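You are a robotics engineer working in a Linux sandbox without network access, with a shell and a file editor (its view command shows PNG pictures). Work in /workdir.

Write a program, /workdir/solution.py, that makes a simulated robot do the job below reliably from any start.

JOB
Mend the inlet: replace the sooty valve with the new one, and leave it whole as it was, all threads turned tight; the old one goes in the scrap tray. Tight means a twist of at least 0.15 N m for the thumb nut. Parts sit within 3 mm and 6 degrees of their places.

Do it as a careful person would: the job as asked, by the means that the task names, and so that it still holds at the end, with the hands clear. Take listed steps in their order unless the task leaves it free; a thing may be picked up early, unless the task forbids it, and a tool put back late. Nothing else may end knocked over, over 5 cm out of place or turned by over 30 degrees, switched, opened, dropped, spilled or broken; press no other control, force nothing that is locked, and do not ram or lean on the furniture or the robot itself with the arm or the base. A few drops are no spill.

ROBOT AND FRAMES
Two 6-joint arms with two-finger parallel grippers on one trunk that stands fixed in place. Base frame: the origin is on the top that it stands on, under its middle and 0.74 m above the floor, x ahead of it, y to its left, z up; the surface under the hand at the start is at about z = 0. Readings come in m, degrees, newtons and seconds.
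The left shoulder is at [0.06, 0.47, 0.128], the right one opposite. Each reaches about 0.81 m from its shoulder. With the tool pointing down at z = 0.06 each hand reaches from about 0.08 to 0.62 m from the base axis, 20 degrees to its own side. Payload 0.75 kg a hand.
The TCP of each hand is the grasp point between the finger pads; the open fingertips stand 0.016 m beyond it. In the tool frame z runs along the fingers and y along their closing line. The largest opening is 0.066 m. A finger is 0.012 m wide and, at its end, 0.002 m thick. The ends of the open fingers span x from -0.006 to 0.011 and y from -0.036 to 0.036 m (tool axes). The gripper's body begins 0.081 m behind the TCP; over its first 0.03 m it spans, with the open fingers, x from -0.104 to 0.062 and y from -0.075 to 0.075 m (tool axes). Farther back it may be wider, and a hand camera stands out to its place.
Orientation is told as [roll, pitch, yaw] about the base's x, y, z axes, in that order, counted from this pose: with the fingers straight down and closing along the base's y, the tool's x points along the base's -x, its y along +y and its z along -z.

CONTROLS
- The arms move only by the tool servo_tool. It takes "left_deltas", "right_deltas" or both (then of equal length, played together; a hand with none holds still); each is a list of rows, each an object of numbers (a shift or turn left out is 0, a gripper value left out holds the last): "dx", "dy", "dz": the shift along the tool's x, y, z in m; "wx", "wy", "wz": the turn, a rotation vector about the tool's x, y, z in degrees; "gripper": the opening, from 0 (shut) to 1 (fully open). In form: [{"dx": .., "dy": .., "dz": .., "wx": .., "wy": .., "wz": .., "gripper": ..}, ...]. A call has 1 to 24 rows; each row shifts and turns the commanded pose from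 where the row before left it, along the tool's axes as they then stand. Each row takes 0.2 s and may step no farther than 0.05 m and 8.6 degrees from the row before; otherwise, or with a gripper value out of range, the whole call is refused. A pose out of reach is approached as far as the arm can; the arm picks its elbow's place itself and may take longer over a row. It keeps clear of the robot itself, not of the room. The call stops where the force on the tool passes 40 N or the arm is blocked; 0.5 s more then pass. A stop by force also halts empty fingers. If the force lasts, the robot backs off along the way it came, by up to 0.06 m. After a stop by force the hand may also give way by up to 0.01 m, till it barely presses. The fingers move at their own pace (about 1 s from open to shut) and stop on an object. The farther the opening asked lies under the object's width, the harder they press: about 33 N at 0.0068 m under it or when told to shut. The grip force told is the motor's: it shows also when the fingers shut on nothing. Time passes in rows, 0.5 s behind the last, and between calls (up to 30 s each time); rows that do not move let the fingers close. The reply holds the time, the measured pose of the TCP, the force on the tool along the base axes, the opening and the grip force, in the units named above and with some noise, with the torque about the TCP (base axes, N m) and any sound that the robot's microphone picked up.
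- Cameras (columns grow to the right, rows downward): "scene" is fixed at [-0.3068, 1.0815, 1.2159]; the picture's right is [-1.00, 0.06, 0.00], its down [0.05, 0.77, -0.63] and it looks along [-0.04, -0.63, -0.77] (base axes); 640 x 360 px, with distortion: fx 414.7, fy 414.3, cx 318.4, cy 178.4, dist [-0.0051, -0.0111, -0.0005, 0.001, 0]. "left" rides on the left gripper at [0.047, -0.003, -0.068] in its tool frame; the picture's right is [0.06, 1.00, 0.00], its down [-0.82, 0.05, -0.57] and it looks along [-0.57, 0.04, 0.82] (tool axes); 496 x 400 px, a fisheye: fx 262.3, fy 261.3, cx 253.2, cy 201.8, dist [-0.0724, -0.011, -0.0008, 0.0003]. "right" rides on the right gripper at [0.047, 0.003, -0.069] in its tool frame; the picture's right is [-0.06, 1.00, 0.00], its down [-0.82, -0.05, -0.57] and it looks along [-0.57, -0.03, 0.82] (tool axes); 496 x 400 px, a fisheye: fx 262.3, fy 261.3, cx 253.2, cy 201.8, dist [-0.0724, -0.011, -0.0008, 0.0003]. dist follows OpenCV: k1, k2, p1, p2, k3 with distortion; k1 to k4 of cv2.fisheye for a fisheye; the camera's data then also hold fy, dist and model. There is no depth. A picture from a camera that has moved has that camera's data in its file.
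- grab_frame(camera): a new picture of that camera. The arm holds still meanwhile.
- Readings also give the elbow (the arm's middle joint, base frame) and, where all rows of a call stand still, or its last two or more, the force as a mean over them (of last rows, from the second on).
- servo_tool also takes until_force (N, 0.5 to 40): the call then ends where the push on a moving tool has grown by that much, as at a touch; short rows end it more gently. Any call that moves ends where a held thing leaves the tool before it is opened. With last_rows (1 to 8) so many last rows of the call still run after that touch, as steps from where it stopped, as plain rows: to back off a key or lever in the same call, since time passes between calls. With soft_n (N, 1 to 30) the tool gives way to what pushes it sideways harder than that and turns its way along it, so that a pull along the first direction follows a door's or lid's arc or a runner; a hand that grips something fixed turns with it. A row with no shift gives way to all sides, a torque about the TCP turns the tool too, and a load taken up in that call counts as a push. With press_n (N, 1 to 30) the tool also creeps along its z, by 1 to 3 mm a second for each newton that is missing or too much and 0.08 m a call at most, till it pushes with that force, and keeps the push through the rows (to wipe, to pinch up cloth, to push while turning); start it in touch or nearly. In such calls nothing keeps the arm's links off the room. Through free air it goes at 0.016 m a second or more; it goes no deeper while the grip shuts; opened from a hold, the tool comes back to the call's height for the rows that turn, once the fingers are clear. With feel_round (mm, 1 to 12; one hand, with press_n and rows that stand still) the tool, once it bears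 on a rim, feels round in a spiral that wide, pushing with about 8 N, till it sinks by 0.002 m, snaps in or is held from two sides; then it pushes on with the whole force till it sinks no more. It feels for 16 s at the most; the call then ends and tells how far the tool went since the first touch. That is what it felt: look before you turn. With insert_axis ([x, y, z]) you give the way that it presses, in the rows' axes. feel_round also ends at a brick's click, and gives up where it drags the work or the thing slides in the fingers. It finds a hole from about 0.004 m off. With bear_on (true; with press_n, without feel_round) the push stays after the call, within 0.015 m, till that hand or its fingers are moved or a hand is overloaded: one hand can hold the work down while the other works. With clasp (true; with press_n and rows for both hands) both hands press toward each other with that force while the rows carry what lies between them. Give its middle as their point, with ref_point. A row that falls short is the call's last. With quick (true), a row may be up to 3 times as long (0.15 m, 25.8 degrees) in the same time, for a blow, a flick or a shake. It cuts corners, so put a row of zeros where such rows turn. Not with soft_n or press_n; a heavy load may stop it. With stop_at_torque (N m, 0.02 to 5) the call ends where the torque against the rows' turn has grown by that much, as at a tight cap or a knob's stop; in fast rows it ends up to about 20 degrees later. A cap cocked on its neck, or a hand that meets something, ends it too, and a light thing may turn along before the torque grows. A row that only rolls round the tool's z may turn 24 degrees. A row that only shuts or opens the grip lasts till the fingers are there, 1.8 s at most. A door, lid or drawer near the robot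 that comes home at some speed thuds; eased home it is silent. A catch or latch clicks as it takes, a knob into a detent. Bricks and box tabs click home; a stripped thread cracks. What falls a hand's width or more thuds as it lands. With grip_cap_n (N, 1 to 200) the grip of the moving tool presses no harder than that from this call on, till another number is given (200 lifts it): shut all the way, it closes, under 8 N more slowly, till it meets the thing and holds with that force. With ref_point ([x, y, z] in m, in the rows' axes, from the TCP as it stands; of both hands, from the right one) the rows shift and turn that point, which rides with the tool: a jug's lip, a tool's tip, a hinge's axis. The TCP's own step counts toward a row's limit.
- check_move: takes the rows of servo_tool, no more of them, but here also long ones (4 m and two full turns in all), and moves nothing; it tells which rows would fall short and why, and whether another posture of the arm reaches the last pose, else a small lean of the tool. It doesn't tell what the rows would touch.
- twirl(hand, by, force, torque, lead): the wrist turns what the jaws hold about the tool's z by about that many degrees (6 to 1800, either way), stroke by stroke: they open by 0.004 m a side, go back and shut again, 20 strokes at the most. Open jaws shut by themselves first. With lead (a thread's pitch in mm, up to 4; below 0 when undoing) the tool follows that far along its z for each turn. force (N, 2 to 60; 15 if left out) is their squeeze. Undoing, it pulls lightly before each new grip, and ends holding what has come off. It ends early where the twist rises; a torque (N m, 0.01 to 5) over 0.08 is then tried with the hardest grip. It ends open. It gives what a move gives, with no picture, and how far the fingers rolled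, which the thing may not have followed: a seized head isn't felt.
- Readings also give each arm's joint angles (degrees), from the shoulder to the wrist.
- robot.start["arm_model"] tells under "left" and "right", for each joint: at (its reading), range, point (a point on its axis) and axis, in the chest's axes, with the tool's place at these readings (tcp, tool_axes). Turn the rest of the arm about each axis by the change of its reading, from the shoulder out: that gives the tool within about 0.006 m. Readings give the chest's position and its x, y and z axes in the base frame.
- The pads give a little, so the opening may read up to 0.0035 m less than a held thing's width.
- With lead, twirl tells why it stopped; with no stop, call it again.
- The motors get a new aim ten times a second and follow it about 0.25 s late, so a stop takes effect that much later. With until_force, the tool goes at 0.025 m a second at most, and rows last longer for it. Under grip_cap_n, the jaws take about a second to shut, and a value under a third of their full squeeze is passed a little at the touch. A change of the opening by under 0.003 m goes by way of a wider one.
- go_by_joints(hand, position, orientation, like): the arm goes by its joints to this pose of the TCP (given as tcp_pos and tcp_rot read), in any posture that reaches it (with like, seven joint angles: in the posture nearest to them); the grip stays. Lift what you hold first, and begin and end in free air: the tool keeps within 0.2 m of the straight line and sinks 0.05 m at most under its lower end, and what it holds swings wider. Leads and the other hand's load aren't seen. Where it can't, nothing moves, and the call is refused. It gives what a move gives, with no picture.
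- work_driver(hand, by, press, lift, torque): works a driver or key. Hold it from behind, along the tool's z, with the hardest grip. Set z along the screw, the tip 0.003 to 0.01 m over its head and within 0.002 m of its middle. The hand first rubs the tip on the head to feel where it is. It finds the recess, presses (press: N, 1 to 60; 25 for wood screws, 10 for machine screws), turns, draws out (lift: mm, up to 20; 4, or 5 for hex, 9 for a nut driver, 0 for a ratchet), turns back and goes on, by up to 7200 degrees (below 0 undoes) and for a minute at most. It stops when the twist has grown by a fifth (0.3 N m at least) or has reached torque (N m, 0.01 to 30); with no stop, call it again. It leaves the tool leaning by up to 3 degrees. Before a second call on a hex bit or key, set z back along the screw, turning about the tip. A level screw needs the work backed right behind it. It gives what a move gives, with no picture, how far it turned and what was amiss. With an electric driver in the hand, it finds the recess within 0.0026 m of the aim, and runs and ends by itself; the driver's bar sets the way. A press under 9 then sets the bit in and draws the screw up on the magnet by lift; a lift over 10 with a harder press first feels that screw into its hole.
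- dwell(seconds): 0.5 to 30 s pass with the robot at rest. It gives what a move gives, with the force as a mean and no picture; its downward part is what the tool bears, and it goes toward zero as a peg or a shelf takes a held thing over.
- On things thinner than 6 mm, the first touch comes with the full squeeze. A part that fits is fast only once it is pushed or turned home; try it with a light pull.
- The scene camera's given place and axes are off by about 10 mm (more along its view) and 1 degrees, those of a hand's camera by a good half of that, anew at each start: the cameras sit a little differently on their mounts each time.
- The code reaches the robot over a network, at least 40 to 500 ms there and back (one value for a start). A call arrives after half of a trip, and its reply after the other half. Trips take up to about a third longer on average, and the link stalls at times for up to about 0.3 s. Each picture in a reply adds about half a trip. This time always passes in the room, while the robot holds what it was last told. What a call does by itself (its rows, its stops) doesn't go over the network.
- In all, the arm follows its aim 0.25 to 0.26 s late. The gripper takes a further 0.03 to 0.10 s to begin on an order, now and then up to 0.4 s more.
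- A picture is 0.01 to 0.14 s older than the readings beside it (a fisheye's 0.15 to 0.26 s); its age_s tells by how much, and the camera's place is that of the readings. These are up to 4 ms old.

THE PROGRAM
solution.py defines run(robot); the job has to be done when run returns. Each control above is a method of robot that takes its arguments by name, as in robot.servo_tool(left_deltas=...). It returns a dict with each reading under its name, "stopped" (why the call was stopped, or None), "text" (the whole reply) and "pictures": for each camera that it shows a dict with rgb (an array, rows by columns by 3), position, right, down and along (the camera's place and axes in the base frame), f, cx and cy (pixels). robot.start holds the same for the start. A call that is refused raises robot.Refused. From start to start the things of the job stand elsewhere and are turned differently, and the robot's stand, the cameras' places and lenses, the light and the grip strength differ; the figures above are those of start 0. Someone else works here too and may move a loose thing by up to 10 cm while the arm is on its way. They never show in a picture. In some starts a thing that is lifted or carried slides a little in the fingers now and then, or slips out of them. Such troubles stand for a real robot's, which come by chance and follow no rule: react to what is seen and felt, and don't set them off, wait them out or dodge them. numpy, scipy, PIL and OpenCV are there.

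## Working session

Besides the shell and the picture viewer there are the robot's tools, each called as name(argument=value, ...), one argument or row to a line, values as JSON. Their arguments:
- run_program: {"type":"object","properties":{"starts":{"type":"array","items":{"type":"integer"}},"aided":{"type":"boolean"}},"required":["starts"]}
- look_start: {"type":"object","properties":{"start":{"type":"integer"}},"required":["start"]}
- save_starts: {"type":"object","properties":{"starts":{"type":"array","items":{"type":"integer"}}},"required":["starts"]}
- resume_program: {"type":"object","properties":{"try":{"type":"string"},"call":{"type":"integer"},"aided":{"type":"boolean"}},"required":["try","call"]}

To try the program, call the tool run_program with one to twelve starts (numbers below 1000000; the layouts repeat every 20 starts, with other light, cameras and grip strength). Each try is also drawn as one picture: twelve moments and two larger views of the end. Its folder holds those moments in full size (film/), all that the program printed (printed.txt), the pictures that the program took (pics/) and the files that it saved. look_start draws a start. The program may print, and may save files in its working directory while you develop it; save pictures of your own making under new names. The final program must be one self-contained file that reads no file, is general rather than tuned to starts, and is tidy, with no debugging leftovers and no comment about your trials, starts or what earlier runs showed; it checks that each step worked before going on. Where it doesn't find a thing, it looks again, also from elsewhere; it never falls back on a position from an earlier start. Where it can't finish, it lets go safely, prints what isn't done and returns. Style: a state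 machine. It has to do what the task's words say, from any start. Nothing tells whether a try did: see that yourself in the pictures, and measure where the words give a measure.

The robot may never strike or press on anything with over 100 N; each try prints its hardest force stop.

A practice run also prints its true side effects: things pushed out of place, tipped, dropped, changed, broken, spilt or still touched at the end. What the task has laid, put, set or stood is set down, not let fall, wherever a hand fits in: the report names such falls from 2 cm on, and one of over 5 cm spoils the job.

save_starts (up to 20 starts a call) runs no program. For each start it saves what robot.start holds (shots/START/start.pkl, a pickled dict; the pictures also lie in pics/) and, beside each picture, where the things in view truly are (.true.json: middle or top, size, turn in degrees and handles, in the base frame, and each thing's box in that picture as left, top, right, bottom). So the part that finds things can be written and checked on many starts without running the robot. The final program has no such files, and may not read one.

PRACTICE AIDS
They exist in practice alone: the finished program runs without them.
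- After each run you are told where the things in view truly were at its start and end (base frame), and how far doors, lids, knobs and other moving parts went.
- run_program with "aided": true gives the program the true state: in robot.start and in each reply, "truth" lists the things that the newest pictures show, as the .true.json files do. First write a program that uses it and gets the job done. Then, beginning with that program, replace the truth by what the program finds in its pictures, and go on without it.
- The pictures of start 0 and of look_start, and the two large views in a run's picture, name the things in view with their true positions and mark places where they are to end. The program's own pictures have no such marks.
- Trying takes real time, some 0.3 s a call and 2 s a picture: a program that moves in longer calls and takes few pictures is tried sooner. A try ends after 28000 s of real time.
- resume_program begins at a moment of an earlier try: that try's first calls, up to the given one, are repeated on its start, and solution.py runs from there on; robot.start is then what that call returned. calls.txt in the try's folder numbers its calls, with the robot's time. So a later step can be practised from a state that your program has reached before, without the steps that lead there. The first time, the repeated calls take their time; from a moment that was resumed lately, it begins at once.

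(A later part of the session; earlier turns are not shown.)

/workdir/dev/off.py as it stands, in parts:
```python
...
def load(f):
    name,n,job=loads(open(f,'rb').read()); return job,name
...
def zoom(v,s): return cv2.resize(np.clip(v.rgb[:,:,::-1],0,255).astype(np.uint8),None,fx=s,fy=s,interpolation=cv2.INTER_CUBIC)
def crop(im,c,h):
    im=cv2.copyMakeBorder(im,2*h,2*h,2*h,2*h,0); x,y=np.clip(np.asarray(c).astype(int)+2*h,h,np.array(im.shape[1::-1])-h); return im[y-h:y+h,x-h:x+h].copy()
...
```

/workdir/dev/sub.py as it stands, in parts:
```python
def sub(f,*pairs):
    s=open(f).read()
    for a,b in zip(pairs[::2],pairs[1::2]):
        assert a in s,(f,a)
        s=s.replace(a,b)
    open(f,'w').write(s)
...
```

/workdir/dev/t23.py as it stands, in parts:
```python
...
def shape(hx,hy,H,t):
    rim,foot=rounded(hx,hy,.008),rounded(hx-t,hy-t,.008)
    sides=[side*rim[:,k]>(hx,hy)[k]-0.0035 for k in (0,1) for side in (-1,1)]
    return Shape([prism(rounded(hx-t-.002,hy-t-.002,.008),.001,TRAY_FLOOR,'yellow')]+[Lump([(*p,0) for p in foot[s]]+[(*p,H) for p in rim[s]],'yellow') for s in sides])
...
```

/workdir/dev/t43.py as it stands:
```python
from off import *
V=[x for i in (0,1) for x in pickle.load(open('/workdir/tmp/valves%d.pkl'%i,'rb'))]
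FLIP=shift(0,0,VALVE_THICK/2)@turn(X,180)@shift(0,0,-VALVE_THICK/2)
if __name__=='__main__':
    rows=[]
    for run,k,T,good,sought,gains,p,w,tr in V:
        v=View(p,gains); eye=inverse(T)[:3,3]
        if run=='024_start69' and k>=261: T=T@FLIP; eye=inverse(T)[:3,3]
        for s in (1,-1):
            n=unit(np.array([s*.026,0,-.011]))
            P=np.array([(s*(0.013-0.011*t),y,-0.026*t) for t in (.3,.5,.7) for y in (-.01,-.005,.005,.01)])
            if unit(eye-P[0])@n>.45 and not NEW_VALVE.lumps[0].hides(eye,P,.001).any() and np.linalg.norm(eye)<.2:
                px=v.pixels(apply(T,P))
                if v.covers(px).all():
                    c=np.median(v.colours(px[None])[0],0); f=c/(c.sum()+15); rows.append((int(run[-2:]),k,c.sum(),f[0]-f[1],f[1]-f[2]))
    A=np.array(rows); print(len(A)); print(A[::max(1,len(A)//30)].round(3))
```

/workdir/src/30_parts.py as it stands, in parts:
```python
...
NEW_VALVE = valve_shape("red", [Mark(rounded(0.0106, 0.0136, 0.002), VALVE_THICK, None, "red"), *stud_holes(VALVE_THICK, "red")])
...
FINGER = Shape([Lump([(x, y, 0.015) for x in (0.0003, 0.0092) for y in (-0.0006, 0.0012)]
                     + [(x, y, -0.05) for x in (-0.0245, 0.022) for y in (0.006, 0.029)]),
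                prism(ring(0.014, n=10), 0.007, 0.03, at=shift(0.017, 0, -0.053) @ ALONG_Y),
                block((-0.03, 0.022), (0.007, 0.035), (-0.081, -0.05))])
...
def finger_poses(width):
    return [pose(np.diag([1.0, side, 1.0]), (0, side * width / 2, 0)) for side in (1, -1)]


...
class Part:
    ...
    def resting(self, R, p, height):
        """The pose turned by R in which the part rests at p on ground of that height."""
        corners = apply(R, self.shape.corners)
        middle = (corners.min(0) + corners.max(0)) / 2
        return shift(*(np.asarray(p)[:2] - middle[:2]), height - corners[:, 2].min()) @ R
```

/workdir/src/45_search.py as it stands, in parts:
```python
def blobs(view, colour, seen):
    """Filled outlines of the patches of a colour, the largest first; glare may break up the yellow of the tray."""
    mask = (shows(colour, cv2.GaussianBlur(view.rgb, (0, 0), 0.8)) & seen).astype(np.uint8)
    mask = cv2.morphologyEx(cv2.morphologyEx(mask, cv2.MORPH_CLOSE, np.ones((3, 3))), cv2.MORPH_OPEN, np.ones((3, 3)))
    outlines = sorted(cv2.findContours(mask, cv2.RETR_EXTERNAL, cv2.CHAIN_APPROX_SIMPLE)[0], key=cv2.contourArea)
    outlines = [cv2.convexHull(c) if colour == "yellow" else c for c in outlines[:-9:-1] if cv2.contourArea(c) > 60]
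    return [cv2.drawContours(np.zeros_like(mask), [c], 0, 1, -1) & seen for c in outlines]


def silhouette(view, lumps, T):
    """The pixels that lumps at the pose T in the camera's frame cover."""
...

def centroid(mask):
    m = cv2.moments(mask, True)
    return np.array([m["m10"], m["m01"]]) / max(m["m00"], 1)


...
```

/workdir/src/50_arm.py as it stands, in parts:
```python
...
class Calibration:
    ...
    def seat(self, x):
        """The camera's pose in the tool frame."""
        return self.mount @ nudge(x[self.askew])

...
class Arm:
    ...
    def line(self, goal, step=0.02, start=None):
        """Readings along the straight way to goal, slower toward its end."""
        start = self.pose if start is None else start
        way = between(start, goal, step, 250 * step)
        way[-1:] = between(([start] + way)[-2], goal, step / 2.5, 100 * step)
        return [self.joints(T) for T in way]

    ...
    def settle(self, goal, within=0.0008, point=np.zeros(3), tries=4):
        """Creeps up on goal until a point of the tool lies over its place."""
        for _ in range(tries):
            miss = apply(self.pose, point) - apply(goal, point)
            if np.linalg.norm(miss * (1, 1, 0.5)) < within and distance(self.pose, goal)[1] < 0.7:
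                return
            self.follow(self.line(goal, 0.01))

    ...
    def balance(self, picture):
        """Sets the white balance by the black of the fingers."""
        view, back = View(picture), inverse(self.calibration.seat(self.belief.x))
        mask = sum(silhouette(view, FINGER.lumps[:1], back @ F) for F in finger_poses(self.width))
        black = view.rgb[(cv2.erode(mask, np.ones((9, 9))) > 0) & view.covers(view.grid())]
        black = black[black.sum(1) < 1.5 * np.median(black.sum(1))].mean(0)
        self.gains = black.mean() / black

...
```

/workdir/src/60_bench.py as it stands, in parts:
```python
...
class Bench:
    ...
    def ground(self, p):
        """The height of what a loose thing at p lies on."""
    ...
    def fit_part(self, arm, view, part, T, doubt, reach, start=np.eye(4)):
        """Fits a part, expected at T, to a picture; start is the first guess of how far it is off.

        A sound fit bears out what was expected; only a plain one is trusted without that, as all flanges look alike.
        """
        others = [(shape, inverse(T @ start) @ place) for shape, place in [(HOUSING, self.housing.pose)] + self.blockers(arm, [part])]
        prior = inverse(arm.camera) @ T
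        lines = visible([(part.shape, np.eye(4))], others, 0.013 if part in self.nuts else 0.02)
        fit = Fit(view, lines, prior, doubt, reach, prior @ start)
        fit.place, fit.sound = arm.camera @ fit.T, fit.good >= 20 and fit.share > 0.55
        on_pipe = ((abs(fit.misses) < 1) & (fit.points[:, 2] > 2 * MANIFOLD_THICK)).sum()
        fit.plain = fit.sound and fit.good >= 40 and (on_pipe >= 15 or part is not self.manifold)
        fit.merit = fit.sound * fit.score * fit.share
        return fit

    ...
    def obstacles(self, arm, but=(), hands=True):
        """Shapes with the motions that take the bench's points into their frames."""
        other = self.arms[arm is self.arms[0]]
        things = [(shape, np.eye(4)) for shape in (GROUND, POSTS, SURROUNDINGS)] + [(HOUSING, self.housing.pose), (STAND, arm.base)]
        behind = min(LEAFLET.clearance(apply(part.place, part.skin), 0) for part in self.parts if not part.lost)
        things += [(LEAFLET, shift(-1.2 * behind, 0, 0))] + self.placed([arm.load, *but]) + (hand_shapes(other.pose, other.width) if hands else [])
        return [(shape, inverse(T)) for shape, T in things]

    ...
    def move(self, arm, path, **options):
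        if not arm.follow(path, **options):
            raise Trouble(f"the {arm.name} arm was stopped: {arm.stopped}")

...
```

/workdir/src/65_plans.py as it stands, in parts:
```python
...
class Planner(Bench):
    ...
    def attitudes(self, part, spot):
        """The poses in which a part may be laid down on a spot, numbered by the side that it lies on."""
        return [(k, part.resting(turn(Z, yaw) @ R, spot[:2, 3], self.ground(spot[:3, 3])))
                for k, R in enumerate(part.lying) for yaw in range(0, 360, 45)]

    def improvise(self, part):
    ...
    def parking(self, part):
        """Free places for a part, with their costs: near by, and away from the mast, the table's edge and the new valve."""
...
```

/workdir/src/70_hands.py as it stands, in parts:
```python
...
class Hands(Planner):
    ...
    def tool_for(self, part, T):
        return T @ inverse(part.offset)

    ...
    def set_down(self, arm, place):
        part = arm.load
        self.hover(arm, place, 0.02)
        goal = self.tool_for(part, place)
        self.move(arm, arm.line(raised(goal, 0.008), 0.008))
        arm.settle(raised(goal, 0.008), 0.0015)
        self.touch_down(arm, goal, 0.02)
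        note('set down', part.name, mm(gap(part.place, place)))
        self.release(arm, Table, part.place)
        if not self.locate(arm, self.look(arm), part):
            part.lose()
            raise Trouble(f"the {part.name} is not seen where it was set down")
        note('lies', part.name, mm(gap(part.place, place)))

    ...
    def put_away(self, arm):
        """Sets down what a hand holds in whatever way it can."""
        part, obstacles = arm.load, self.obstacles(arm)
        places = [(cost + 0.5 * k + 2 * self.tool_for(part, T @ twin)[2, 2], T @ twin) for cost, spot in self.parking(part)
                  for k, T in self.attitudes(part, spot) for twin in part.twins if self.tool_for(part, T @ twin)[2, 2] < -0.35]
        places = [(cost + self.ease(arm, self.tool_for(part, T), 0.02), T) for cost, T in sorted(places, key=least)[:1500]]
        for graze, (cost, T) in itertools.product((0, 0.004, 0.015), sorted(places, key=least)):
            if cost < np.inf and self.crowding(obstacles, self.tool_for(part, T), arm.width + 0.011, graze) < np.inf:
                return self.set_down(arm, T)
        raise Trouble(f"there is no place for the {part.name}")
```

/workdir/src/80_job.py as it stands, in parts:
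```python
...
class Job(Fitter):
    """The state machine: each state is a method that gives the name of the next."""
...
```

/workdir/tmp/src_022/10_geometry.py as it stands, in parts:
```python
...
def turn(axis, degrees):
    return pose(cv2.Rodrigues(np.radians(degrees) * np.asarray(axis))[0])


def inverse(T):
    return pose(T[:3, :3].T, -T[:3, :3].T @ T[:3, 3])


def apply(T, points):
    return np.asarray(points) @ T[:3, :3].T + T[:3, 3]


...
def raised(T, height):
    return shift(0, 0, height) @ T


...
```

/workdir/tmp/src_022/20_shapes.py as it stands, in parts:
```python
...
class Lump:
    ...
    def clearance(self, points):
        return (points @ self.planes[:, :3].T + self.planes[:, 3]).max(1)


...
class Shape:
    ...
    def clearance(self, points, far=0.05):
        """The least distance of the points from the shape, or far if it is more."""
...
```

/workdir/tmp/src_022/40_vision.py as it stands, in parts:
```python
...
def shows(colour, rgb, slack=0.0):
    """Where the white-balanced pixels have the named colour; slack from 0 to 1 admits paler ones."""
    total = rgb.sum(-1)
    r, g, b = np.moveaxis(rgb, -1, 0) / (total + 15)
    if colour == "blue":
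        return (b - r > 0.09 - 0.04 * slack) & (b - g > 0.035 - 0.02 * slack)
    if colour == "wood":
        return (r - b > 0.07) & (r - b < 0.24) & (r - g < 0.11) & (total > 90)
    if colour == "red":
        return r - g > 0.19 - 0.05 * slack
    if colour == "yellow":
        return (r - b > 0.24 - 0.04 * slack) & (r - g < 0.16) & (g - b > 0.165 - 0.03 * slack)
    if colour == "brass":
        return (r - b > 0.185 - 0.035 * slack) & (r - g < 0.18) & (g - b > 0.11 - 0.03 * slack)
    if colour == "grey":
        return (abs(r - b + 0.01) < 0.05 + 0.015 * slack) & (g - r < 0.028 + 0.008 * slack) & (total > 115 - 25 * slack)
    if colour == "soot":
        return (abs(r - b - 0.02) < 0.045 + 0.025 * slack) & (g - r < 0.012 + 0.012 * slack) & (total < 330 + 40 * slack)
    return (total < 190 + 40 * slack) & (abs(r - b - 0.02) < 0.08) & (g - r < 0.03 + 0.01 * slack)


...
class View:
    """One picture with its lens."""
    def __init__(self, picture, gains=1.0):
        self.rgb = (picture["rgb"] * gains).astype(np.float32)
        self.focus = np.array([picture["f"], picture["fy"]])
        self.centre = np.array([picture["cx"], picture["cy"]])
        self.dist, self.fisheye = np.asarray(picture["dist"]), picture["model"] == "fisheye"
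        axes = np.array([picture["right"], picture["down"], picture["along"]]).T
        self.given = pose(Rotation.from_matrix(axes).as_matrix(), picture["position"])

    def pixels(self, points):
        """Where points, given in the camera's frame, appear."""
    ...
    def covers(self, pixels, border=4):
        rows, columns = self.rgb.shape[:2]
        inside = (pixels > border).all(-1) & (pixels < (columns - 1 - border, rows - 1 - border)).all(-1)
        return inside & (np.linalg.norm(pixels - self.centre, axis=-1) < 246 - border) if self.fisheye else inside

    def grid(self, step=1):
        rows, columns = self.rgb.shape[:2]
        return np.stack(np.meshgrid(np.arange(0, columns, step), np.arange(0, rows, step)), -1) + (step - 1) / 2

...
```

```bash
cd /workdir; PYTHONPATH=dev python3 - <<'EOF'
from sub import *
sub('src/40_vision.py','''    if colour == "grey":''','''    if colour == "petal":
        return (abs(r - g - 0.02) < 0.02) & (g - b > 0.075)
    if colour == "grey":''',
'''        self.focus = ''','''        self.smooth = cv2.GaussianBlur(self.rgb, (0, 0), 0.8)
        self.focus = ''')
sub('src/45_search.py','cv2.GaussianBlur(view.rgb, (0, 0), 0.8)','view.smooth',
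'''def centroid(''','''def petals(view, T):
    """How much of the cage of a valve, at the pose T in the camera's frame, shows the new valve's petals."""
    flange, cage = (silhouette(view, [lump], T) > 0 for lump in NEW_VALVE.lumps)
    in_sight = cage & ~flange if inverse(T)[2, 3] > 0 else cage
    return shows("petal", view.smooth[in_sight]).sum() / max(cage.sum(), 1)


def centroid(''')
sub('src/60_bench.py','''        on_pipe = ''','''        if fit.sound and part is self.new:
            fit.sound = petals(view, fit.T @ part.flips[0]) < petals(view, fit.T) + 0.05
        on_pipe = ''',
'''as all flanges look alike.
''','''as all flanges look alike.
        The new valve's petals tell its two sides apart.
''')
EOF
cd dev; cat > t29.py <<'EOF'
from t43 import *
tiles=[]
for run,k,T,good,sought,gains,p,w,tr in V:
    if (int(run[-2:]),k) in ((76,19),(44,16),(42,16)):
        v=View(p,gains); im=zoom(v,4); print(run,k,tr['tilt'],petals(v,T),petals(v,T@FLIP))
        t0=crop(im,v.pixels(T[:3,3])*4,200)
        for l in NEW_VALVE.lumps: cv2.drawContours(im,cv2.findContours(cv2.resize(silhouette(v,[l],T),None,fx=4,fy=4,interpolation=0),0,2)[0],-1,(0,255,0),1)
        tiles.append(crop(im,v.pixels(T[:3,3])*4,200))
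cv2.imwrite('/workdir/tmp/m.png',np.hstack(tiles))
EOF
python3 t29.py
```

```text
022_start42 16 80 0.0 0.356
022_start44 16 51 0.0 0.06543385490753911
024_start76 19 51 0.0 0.08387942332896461
```

View /workdir/tmp/m.png

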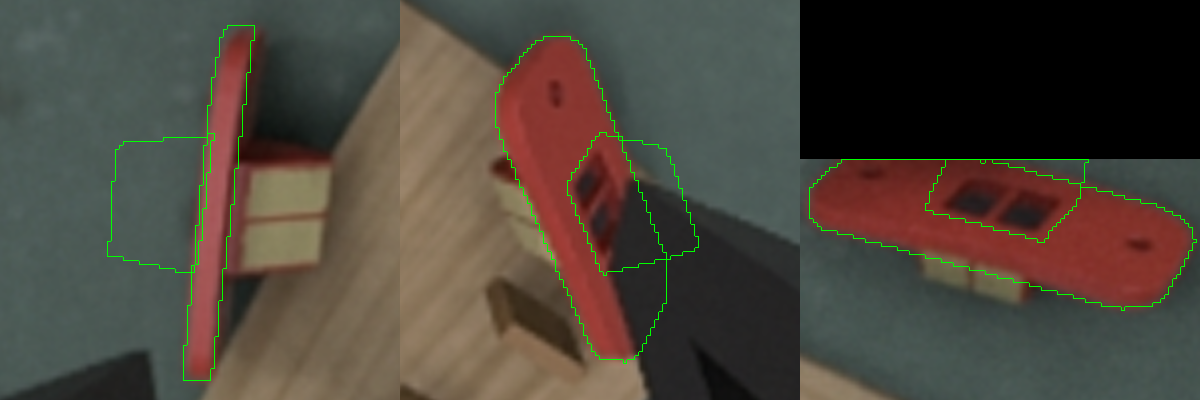

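```bash
cd /workdir; PYTHONPATH=dev python3 - <<'EOF'
from sub import *
sub('src/60_bench.py','petals(view, fit.T) + 0.05','petals(view, fit.T) + 0.025')
sub('src/65_plans.py','''        return [(k, part.resting(turn(Z, yaw) @ R, spot[:2, 3], self.ground(spot[:3, 3])))
                for k, R in enumerate(part.lying) for yaw in range(0, 360, 45)]
''','''        obstacles = self.obstacles(self.arms[0], [part], hands=False)
        poses = [(k, part.resting(turn(Z, yaw) @ R, spot[:2, 3], self.ground(spot[:3, 3])))
                 for k, R in enumerate(part.lying) for yaw in range(0, 360, 45)]
        return [(k, T) for k, T in poses
                if all(shape.clearance(apply(back @ raised(T, 0.006), part.skin), 0.01) > 0.005 for shape, back in obstacles)]
''')
sub('src/70_hands.py','''        self.move(arm, arm.line(raised(goal, 0.008), 0.008))
        arm.settle(raised(goal, 0.008), 0.0015)
''','''        arm.settle(raised(goal, 0.016), 0.0015)
''',
'''        places = [(cost + 0.5 * k + 2 * self.tool_for(part, T @ twin)[2, 2], T @ twin) for cost, spot in self.parking(part)
                  for k, T in''','''        places = [(cost + 0.5 * k + 2 * self.tool_for(part, T @ twin)[2, 2] + self.chance.random() / 2, T @ twin)
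                  for cost, spot in self.parking(part)
                  for k, T in''')
EOF
cd dev; cat > t45.py <<'EOF'
"""camera traits of saved starts"""
from off import *
rows=[]
for s in sorted(map(int,os.listdir('/workdir/shots'))):
    class R: start=pickle.load(open('/workdir/shots/%d/start.pkl'%s,'rb'))
    job=Job(R)
    for a in job.arms:
        p=R.start['pictures'][a.name]; a.balance(p); v=View(p,a.gains); back=inverse(a.calibration.seat(job.belief.x))
        mask=cv2.erode(sum(silhouette(v,FINGER.lumps[:1],back@F) for F in finger_poses(a.width)),np.ones((9,9)))>0; mask&=v.covers(v.grid())
        g=v.rgb.mean(-1); noise=np.median(abs(g-cv2.medianBlur(g,3))[mask]+0)*1.48; noise=np.std((g-cv2.GaussianBlur(g,(0,0),1))[mask].clip(-12,12))
        cov=v.covers(v.grid(),10); s1=np.hypot(*np.gradient(cv2.GaussianBlur(g,(0,0),.6))); s3=np.hypot(*np.gradient(cv2.GaussianBlur(g,(0,0),2.5)))
        sharp=np.percentile(s1[cov],99.5)/np.percentile(s3[cov],99.5)
        tot=v.rgb.sum(-1); mat=cov&(v.rgb[...,1]>1.12*v.rgb[...,0])&(v.rgb[...,1]>v.rgb[...,2])
        c=np.median(v.rgb[mat],0)
        rows.append((s,a.side,noise,sharp,g[mask].mean(),c.sum(),(c[1]-c[0])/c.sum(),a.gains[0]/a.gains[2]))
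A=np.array(rows); np.save('/workdir/tmp/traits.npy',A)
for j,n in list(enumerate('s side noise sharp black mat sat cast'.split()))[2:]:
    o=np.argsort(A[:,j]); print(n,'med %.3f'%np.median(A[:,j]),'low',[(int(A[i,0]),round(A[i,j],3)) for i in o[:4]],'high',[(int(A[i,0]),round(A[i,j],3)) for i in o[-4:]])
EOF
python3 t45.py | sed 's/np.float64//g'
```

```text
noise med 3.032 low [(278, (1.873)), (275, (1.997)), (263, (2.062)), (17, (2.147))] high [(241, (3.873)), (259, (3.956)), (258, (4.059)), (15, (4.082))]
sharp med 2.595 low [(251, (1.992)), (8, (2.004)), (263, (2.014)), (75, (2.016))] high [(15, (3.288)), (216, (3.297)), (16, (3.301)), (261, (3.336))]
black med 51.991 low [(279, (32.288)), (3, (35.351)), (9, (36.199)), (278, (37.322))] high [(200, (71.567)), (15, (72.414)), (243, (76.684)), (259, (80.414))]
mat med 237.817 low [(278, (171.855)), (279, (174.743)), (12, (176.917)), (247, (179.793))] high [(248, (307.333)), (257, (307.702)), (212, (330.041)), (270, (331.07))]
sat med 0.058 low [(46, (0.048)), (66, (0.049)), (244, (0.049)), (9, (0.049))] high [(242, (0.064)), (201, (0.065)), (267, (0.065)), (207, (0.066))]
cast med 1.046 low [(5, (0.865)), (5, (0.867)), (275, (0.879)), (2, (0.898))] high [(60, (1.239)), (75, (1.243)), (235, (1.272)), (222, (1.295))]
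```

```bash
cd /workdir; ls; wc -l src/*.py; cat build.py; ls dev
```

```text
build.py
dev
pics
runs
shots
solution.py
src
start0
tmp
   115 src/10_geometry.py
   117 src/20_shapes.py
   186 src/30_parts.py
   211 src/40_vision.py
    60 src/45_search.py
   295 src/50_arm.py
   326 src/60_bench.py
   161 src/65_plans.py
   197 src/70_hands.py
   119 src/75_nuts.py
   214 src/80_job.py
  2001 total
"""python3 build.py [--final] [dev files...] [--state pkl]  -> solution.py"""
import sys,glob,base64,zlib
args=sys.argv[1:]
final='--final' in args
state=None
if '--state' in args:
    i=args.index('--state'); state=args[i+1]; del args[i:i+2]
files=sorted(glob.glob('/workdir/src/*.py'))
if not final: files+=['/workdir/dev/hooks.py']+args
txt='\n\n'.join(open(f).read().rstrip('\n')+'\n' for f in files)
if state: txt+='\nSTATE=%r\n'%base64.b64encode(zlib.compress(open(state,'rb').read())).decode()
compile(txt,'solution.py','exec')
open('/workdir/solution.py','w').write(txt)
print(len(txt.splitlines()),'lines')
ba0.py
ba1.py
ba2.py
base0.py
chaos.py
chaos2.py
e1.py
e2.py
e20.py
e3.py
hooks.py
kin.py
lib.py
mock.py
mont.py
off.py
recheck.py
show.py
sub.py
sum.sh
t1.py
t10.py
t11.py
t12.py
t13.py
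t14.py
t15.py
t16.py
t17.py
t18.py
t19.py
t2.py
t20.py
t21.py
t22.py
t23.py
t24.py
t25.py
t26.py
t27.py
t28.py
t29.py
t3.py
t30.py
t31.py
t32.py
t33.py
t34.py
t35.py
t36.py
t37.py
t38.py
t39.py
t4.py
t40.py
t41.py
t42.py
t43.py
t44.py
t45.py
t5.py
t6.py
t7.py
t8.py
t9.py
v0.py
v1.py
```

```bash
cd /workdir; cat src/10_geometry.py src/20_shapes.py src/30_parts.py
```

```text
import itertools
from collections import Counter

import cv2
import numpy as np
from scipy.linalg import block_diag
from scipy.spatial import ConvexHull
from scipy.spatial.transform import Rotation

X, Y, Z = np.eye(3)
DOWN = np.diag([-1.0, 1.0, -1.0])


# ------------------------------------------------------------------ rigid motions

def pose(R=np.eye(3), p=(0, 0, 0)):
    T = np.eye(4)
    T[:3, :3], T[:3, 3] = R, p
    return T


def shift(*p):
    return pose(p=np.ravel(p))


def turn(axis, degrees):
    return pose(cv2.Rodrigues(np.radians(degrees) * np.asarray(axis))[0])


def inverse(T):
    return pose(T[:3, :3].T, -T[:3, :3].T @ T[:3, 3])


def apply(T, points):
    return np.asarray(points) @ T[:3, :3].T + T[:3, 3]


def unit(v):
    return v / (np.linalg.norm(v, axis=-1, keepdims=True) + 1e-12)


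def rotvec(R):
    return Rotation.from_matrix(R).as_rotvec()


def nudge(x):
    """The pose that six numbers (shift, rotation vector) stand for."""
    return pose(cv2.Rodrigues(x[3:])[0], x[:3])


def six(T):
    return np.r_[T[:3, 3], rotvec(T[:3, :3])]


def gap(A, B):
    """Shift and rotation vector that lead from B to A, along the outer axes."""
    return np.r_[A[:3, 3] - B[:3, 3], rotvec(A[:3, :3] @ B[:3, :3].T)]


def moved(T, x):
    return pose(cv2.Rodrigues(x[3:])[0] @ T[:3, :3], T[:3, 3] + x[:3])


def distance(A, B):
    """Metres and degrees between two poses."""
    x = gap(A, B)
    return np.linalg.norm(x[:3]), np.degrees(np.linalg.norm(x[3:]))


def angle(a, b):
    return np.degrees(np.arccos(np.clip(unit(a) @ unit(b), -1, 1)))


def aligning(a, b):
    """The least rotation that lays direction a along b."""
    axis = np.cross(a, b)
    return turn(unit(axis if np.linalg.norm(axis) > 1e-6 else np.cross(a, (0.6, 0.8, 0.1))), angle(a, b))


def adjoint(T):
    """Carries six numbers given in the frame T into the frame that T is given in."""
    A = np.zeros((6, 6))
    A[:3, :3] = A[3:, 3:] = T[:3, :3]
    A[:3, 3:] = np.cross(T[:3, 3], T[:3, :3].T).T
    return A


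def spread(metres, degrees):
    """A covariance of a pose from standard deviations."""
    return np.diag(np.r_[np.ones(3) * metres, np.radians(np.ones(3) * degrees)] ** 2)


def around(point, covariance):
    """A covariance of a pose that is meant about a point of the model."""
    A = adjoint(shift(point))
    return A @ covariance @ A.T


def raised(T, height):
    return shift(0, 0, height) @ T


def downward(p, yaw=0.0):
    """A tool pose at p with the fingers straight down."""
    return shift(p) @ turn(Z, yaw) @ pose(DOWN)


def between(A, B, step, degrees):
    """Poses on the straight way from A to B, without A."""
    metres, turned = distance(A, B)
    n = max(1, int(np.ceil(max(metres / step, turned / degrees))))
    x = gap(B, A)
    return [moved(A, x * i / n) for i in range(1, n + 1)]


# ------------------------------------------------------------------ shapes

class Lump:
    """A convex piece of one colour; a piece without colour only hides and blocks."""

    def __init__(self, corners, colour=None):
        corners = np.asarray(corners, float)
        hull = ConvexHull(corners)
        self.corners, self.colour = corners[hull.vertices], colour
        self.planes = np.unique(hull.equations.round(6), axis=0)
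        self.middle = self.corners.mean(0)
        self.radius = np.linalg.norm(self.corners - self.middle, axis=1).max()

    def outline(self, eye, step):
        """Points of the silhouette seen from eye, with tangents and outward normals."""
        look = unit(self.middle - eye)
        a = unit(np.cross(look, np.eye(3)[np.argmin(abs(look))]))
        rays = self.corners - eye
        flat = rays @ np.c_[a, np.cross(look, a)] / np.maximum(rays @ look, 1e-3)[:, None]
        ring = cv2.convexHull((flat * 1000).astype(np.float32), returnPoints=False).ravel()
        loop = self.corners[np.r_[ring, ring[0]]]
        run = np.r_[0, np.cumsum(np.linalg.norm(np.diff(flat[np.r_[ring, ring[0]]], axis=0), axis=1))]
        at = np.arange(step / 2, run[-1], step)
        k = np.searchsorted(run, at) - 1
        side = loop[k + 1] - loop[k]
        points = loop[k] + side * ((at - run[k]) / (run[k + 1] - run[k]))[:, None]
        out = unit(np.cross(side, points - eye))
        return points, unit(side), out * np.sign(((points - self.middle) * out).sum(1))[:, None]

    def hides(self, eye, points, margin):
        """Which points lie behind this piece, grown by margin."""
        rays = points - eye
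        room = margin - self.planes[:, 3] - self.planes[:, :3] @ eye
        rate = rays @ self.planes[:, :3].T
        with np.errstate(divide="ignore", invalid="ignore"):
            at = room / rate
        enter = np.where(rate < 0, at, 0).max(1)
        leave = np.where(rate >= 0, at, 1e9).min(1)
        return (enter < leave) & (enter < 1 - 2.5 * max(margin, 0.0003) / np.linalg.norm(rays, axis=1))

    def clearance(self, points):
        return (points @ self.planes[:, :3].T + self.planes[:, 3]).max(1)


class Mark:
    """A closed line on a face that looks up, with the colours inside and outside it."""

    def __init__(self, corners, z, inside, outside):
        self.loop = np.c_[np.vstack([corners, corners[:1]]), np.full(len(corners) + 1, z)]
        self.run = np.r_[0, np.cumsum(np.linalg.norm(np.diff(self.loop, axis=0), axis=1))]
        self.size, self.inside, self.outside = np.ptp(corners, axis=0).min(), inside, outside

    def outline(self, eye, step):
        """Points of the line with tangents and outward normals; none if it looks too thin from eye."""
        far, facing = np.linalg.norm(eye - self.loop[0]), unit(eye - self.loop[0])[2]
        at = np.arange(step * far / 3, self.run[-1] if facing > max(0.3, 0.022 * far / self.size) else 0, 0.75 * step * far)
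        k = np.searchsorted(self.run, at) - 1
        tangents = unit(self.loop[k + 1] - self.loop[k])
        return self.loop[k] + tangents * (at - self.run[k])[:, None], tangents, np.cross(tangents, Z)


class Shape:
    def __init__(self, lumps, marks=()):
        self.lumps, self.marks = list(lumps), list(marks)
        self.corners = np.vstack([lump.corners for lump in self.lumps])

    def hides(self, eye, points, margin):
        return np.any([lump.hides(eye, points, margin) for lump in self.lumps], axis=0)

    def clearance(self, points, far=0.05):
        """The least distance of the points from the shape, or far if it is more."""
        least = far
        for lump in self.lumps:
            near = points[((points - lump.middle) ** 2).sum(1) < (lump.radius + far) ** 2]
            if len(near):
                least = min(least, lump.clearance(near).min())
        return least

    def skin(self, step):
        """Points spread over the surface."""
        points = []
        for lump in self.lumps:
            for a, b, c in lump.corners[ConvexHull(lump.corners).simplices]:
                n = int(np.ceil(max(np.linalg.norm([b - a, c - a, c - b], axis=1)) / step))
                points += [a + (b - a) * i / n + (c - a) * j / n for i in range(n + 1) for j in range(n + 1 - i)]
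        points = np.array(points)
        return points[np.unique(np.round(points / step), axis=0, return_index=True)[1]]

    def edges(self, eye, step):
        """The lines that eye can see: points, tangents, outward normals, colour inside, colour outside."""
        lines = [(*lump.outline(eye, step), lump.colour, None, lump) for lump in self.lumps if lump.colour]
        lines += [(*mark.outline(eye, step), mark.inside, mark.outside, None) for mark in self.marks]
        for points, tangents, out, inside, outside, own in lines:
            seen = ~self.hides(eye, points, -0.0002)
            for lump in self.lumps:
                if own and lump is not own and lump.colour == inside:
                    seen &= ~lump.hides(eye, eye + 3 * (points + 0.0008 * out - eye), 0)
            yield points[seen], tangents[seen], out[seen], inside, outside


def ring(r, x=0.0, y=0.0, n=24):
    a = np.arange(n) * 2 * np.pi / n
    return np.c_[x + r * np.cos(a), y + r * np.sin(a)]


def rounded(hx, hy, r):
    a = np.linspace(0, np.pi / 2, 7)
    return np.vstack([np.c_[sx * (hx - r) + r * np.cos(a + k * np.pi / 2), sy * (hy - r) + r * np.sin(a + k * np.pi / 2)]
                      for k, (sx, sy) in enumerate([(1, 1), (-1, 1), (-1, -1), (1, -1)])])


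def prism(outline, low, high, colour=None, at=np.eye(4)):
    return Lump(apply(at, [(x, y, z) for z in (low, high) for x, y in outline]), colour)


def block(xs, ys, zs, colour=None):
    return Lump(list(itertools.product(xs, ys, zs)), colour)
# ------------------------------------------------------------------ the parts
# The bench frame has its origin on the table under the housing as it first stands, y along the studs
# and x against the red arrow. A part's frame has its origin in the face that it is seated on.

STUD_Y = 0.038
BOARD, PLATE, TRAY = (0.12, 0.26), (0.062, 0.07), (0.054, 0.074)
BOARD_TOP, PLATE_TOP, PORT_TOP, STUD_TOP, TRAY_FLOOR = 0.012, 0.0225, 0.104, 0.127, 0.004
VALVE_THICK, MANIFOLD_THICK = 0.007, 0.006
FLANGE = rounded(0.023, 0.050, 0.014)
NUT_HEIGHT, NUT_HEAD, THREAD, PITCH = 0.036, 0.012, 0.0065, 0.001
PIPE_HEIGHT, PIPE_RADIUS, PIPE_BEND = 0.024, 0.013, 0.018
ALONG_Y, ALONG_X = turn(X, -90), turn(Y, 90)

HOUSING = Shape(
    [prism(rounded(*PLATE, 0.002), BOARD_TOP + 0.002, PLATE_TOP, "blue"),
     prism(rounded(0.019, 0.048, 0.012), 0.05, PORT_TOP),
     block((-0.024, 0.024), (-0.03, 0.03), (PLATE_TOP, 0.05)),
     prism(ring(0.031, n=12), -0.042, 0.042, at=shift(0, 0, 0.053) @ ALONG_Y),
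     prism(ring(0.008, n=8), -0.07, 0.07, at=shift(0, 0, 0.053) @ ALONG_Y)]
    + [prism(ring(0.003, 0, y, 8), PORT_TOP, STUD_TOP) for y in (-STUD_Y, STUD_Y)],
    [Mark(np.array([(-0.060, 0), (-0.042, -0.016), (-0.042, 0.016)]), PLATE_TOP, "red", "blue")])


def stud_holes(z, colour):
    return [Mark(ring(0.0035, 0, y), z, None, colour) for y in (-STUD_Y, STUD_Y)]


def valve_shape(colour, marks=()):
    cage = [(s * w, y, z) for s in (-1, 1) for y in (-0.016, 0.016) for w, z in ((0.013, 0), (0.002, -0.026))]
    return Shape([prism(FLANGE, 0, VALVE_THICK, colour), Lump(cage)], marks)


def tray_shape():
    rim = rounded(*TRAY, 0.008)
    walls = [rim[side * rim[:, k] > TRAY[k] - 0.0035] for k in (0, 1) for side in (-1, 1)]
    return Shape([prism(0.96 * rim, 0.001, TRAY_FLOOR, "yellow")] + [prism(wall, 0, 0.028, "yellow") for wall in walls])


NEW_VALVE = valve_shape("red", [Mark(rounded(0.0106, 0.0136, 0.002), VALVE_THICK, None, "red"), *stud_holes(VALVE_THICK, "red")])
SOOTY_VALVE, SCRAP_TRAY = valve_shape("soot"), tray_shape()
MANIFOLD = Shape(
    [prism(FLANGE, 0, MANIFOLD_THICK, "grey"),
     Lump(np.vstack([apply(shift(-PIPE_BEND, 0, MANIFOLD_THICK) @ turn(Y, -a), np.c_[ring(PIPE_RADIUS, PIPE_BEND, n=20), np.zeros(20)])
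                     for a in range(0, 91, 15)]), "grey"),
     prism(ring(PIPE_RADIUS), -0.030, -PIPE_BEND, "grey", shift(0, 0, PIPE_HEIGHT) @ ALONG_X),
     prism(ring(0.0145), -0.052, -0.030, "dark", shift(0, 0, PIPE_HEIGHT) @ ALONG_X)],
    stud_holes(MANIFOLD_THICK, "grey"))
NUT = Shape([prism(ring(0.0108), NUT_HEIGHT - NUT_HEAD, NUT_HEIGHT, "brass"),
             prism(ring(0.006), 0, NUT_HEIGHT - NUT_HEAD, "brass")],
            [Mark(ring(0.0032), NUT_HEIGHT, None, "brass")])

VALVE_SEAT = shift(0, 0, PORT_TOP)
MANIFOLD_SEAT = raised(VALVE_SEAT, VALVE_THICK)
NUT_SEATS = [shift(0, y, MANIFOLD_THICK) @ MANIFOLD_SEAT for y in (STUD_Y, -STUD_Y)]

TABLE_EDGE, WALL = -0.4, -0.645
GROUND = Shape([block((-0.6, 0.6), (-0.8, 0.8), (-0.1, 0)), prism(rounded(*BOARD, 0.002), 0, BOARD_TOP)])
POSTS = Shape([block((x - 0.015, x + 0.015), (y - 0.004, y + 0.004), (0, 0.042), "wood")
               for x in (-0.055, 0.055) for y in (0.149, 0.201)])
# The hands keep out of the places of the leaflet, the manual, the mug and the wall.
LEAFLET = Shape([Lump([(x, y, z) for y in (-0.32, 0.32) for x, z in ((0.146, 0), (0.275, 0.27), (0.4, 0.27), (0.4, 0))])])
SURROUNDINGS = Shape([block((0.13, 0.4), (-0.49, -0.31), (0, 0.02)), block((0.22, 0.4), (WALL, -0.49), (0, 0.11)),
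                      block((-0.8, 0.8), (-0.8, WALL), (0, 0.8))])
# In the base frame: the mast and the feet of the arms.
STAND = Shape([prism(ring(0.048, n=10), 0, 0.08), prism(ring(0.035, n=10), 0, 0.8)]
              + [lump for y in (-0.47, 0.47) for lump in (prism(ring(0.112, 0.06, y, 10), 0, 0.03), prism(ring(0.08, 0.06, y, 10), 0, 0.17),
                                                         block((-0.15, 0.06), (y - 0.06, y + 0.06), (0, 0.08)))])

# The finger on the tool's +y side, with y counted from half the opening.
FINGER_LINES = [((0.00905, -0.00063, 0.01425), (0.0007, -0.00075, 0.01399), (0, -1, 1), 6),
                ((-0.0011, -0.00049, 0.01297), (-0.02366, 0.00581, -0.04888), (-1, -1, 0), 20),
                ((0.00936, 0.00164, 0.01302), (0.0183, 0.02157, -0.03223), (1, 1, 0.5), 20)]
FINGER = Shape([Lump([(x, y, 0.015) for x in (0.0003, 0.0092) for y in (-0.0006, 0.0012)]
                     + [(x, y, -0.05) for x in (-0.0245, 0.022) for y in (0.006, 0.029)]),
                prism(ring(0.014, n=10), 0.007, 0.03, at=shift(0.017, 0, -0.053) @ ALONG_Y),
                block((-0.03, 0.022), (0.007, 0.035), (-0.081, -0.05))])
# Hand and wrist behind the fingers, with a margin.
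HAND = Shape([block((-0.109, 0.067), (-0.08, 0.08), (-0.14, -0.076)),
              block((0.025, 0.07), (-0.025, 0.025), (-0.08, -0.058)),
              prism(ring(0.06, n=8), -0.25, -0.14)])
HAND_SKIN, FINGER_SKIN = HAND.skin(0.014), np.vstack([FINGER.skin(0.006), FINGER.lumps[0].corners])


def finger_poses(width):
    return [pose(np.diag([1.0, side, 1.0]), (0, side * width / 2, 0)) for side in (1, -1)]


def hand_shapes(tool, width):
    return [(HAND, tool)] + [(FINGER, tool @ F) for F in finger_poses(width)]


class Grasp:
    """A way to hold a part: the point of the pads given by pad lies on contact.

    Only a firm grasp takes the part off its seat or puts it there.
    The hand may come at the part askew by one of the angles in skews, since the closing fingers square it.
    In a tight spot the fingertips may graze what is next to the part.
    """

    def __init__(self, contact, approach, closing, pad, width, opening, cost, firm=False, skews=(0,), graze=0.0):
        R = np.array([np.cross(closing, approach), closing, approach]).T
        self.contact, self.T = np.asarray(contact), pose(R, np.asarray(contact) - R @ pad)
        self.width, self.opening, self.cost, self.firm, self.graze = width, opening, cost, firm, graze
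        self.skews = [(abs(skew) / 25, shift(contact) @ turn(Y, skew) @ shift(-self.contact)) for skew in skews]


def turned(direction, axis, degrees):
    return turn(axis, degrees)[:3, :3] @ direction


def flange_grasps(thick, leans):
    """Grasps across the width of a flange near its ends, and pinches of its corners."""
    grasps = []
    for end, side in itertools.product((1, -1), repeat=2):
        grasps += [Grasp((0, 0.028 * end, thick / 2), turned(-Z, X, -lean * end), side * X, (0.004, 0, 0.008), 0.046, 0.06, 1.5)
                   for lean in leans]
        grasps += [Grasp((0.014 * edge, 0.031 * end, thick / 2), turned(-edge * X, Z, lean * end * edge), side * Z,
                         (0.004, 0, 0.008), thick, 0.034, 1.0 + abs(lean - 20) / 50, skews=(0, -20, 20, -38, 38))
                   for edge in (1, -1) for lean in (-20, 0, 20, 40, 60)]
    return grasps


VALVE_GRASPS = flange_grasps(VALVE_THICK, (45, 90, 135, 160)) + [
    Grasp((0, y, VALVE_THICK / 2), turned(-Z, X, lean), side * X, (0.004, 0, 0.008), 0.046, 0.06, abs(lean) / 20 + abs(y) * 60, True)
    for y in (0, -0.012, 0.012) for lean in (0, -12, 12, -22, 22, -32, 32) for side in (1, -1)] + [
    Grasp((0, 0, -0.011), turned(Z, Y, lean), side * Y, (0.004, 0, 0.009), 0.032, 0.046, 2.5)
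    for lean in (0, -30, 30, -55, 55) for side in (1, -1)]
MANIFOLD_GRASPS = flange_grasps(MANIFOLD_THICK, (45, 90, 135, 180)) + [
    Grasp((-0.012, 0, PIPE_HEIGHT - 0.002), turned(-Z, Y, lean), side * Y, (0.003, 0, 0.004), 0.026, 0.042, abs(lean) / 10, abs(lean) < 20)
    for lean in (0, -15, 15, -30, 30) for side in (1, -1)] + [
    Grasp((-0.041, 0, PIPE_HEIGHT), turned(turned(X, Y, lean), X, roll), turned(side * Y, X, roll), (0.004, 0, 0.007), 0.029, 0.043, 2.5)
    for lean in (0, 35, 70) for roll in range(0, 360, 45) for side in (1, -1)]
NUT_GRASPS = [
    Grasp((0, 0, z), turned(turned(-Z, Y, lean), Z, yaw), turned(side * Y, Z, yaw), pad, width, width + 0.011, cost, not lean)
    for z, pad, width, leans, cost in [(0.03, (0, 0, 0.001), 0.022, [0], 0),
                                       (0.03, (0.004, 0, 0.008), 0.022, [38, 50, 78, 105], 1.0),
                                       (0.008, (0.004, 0, 0.012), 0.012, [78, 105, 130, 170], 1.5)]
    for lean in leans for yaw in range(0, 360, 30) for side in ((1, -1) if lean else (1,))] + [
    Grasp((0, 0, NUT_HEIGHT / 2), turned(X, Z, yaw), side * Z, (0.004, 0, 0.0135), NUT_HEIGHT, 0.046, 3)
    for yaw in range(0, 360, 15) for side in (1, -1)]


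class Table:
    pose = np.eye(4)


class Part:
    """A loose part, carried by the table, the housing or an arm.

    lying lists the directions of the part that may point down when it lies about.
    Its twins are the poses that are just as good; its flips are those that look much the same.
    """

    def __init__(self, name, shape, colour, grasps, symmetry, lying, doubt=spread(0.004, 5), flips=()):
        self.name, self.shape, self.colour, self.grasps = name, shape, colour, grasps
        self.coloured = [lump for lump in shape.lumps if lump.colour == colour]
        self.flips = [shift(shape.lumps[0].middle) @ turn(axis, 180) @ shift(-shape.lumps[0].middle) for axis in flips]
        self.lying = [aligning(np.asarray(down, float), -Z) for down in lying]
        self.twins = [turn(Z, 360 * k / symmetry) for k in range(symmetry)]
        self.skin = shape.skin(0.006)
        self.doubt = around(self.skin.mean(0), doubt)
        self.carrier, self.offset, self.grasp, self.lost, self.leads = Table, np.eye(4), None, True, None

    @property
    def place(self):
        return self.carrier.pose @ self.offset

    @property
    def middle(self):
        return apply(self.place, self.skin.mean(0))

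    def put(self, carrier, place):
        self.carrier, self.offset, self.lost, self.leads = carrier, nudge(six(inverse(carrier.pose) @ place)), False, None

    def lose(self):
        self.put(Table, self.place)
        self.lost = True

    def nearest_twin(self, place, like):
        return min((place @ twin for twin in self.twins), key=lambda T: distance(T, like)[1])

    def resting(self, R, p, height):
        """The pose turned by R in which the part rests at p on ground of that height."""
        corners = apply(R, self.shape.corners)
        middle = (corners.min(0) + corners.max(0)) / 2
        return shift(*(np.asarray(p)[:2] - middle[:2]), height - corners[:, 2].min()) @ R
```

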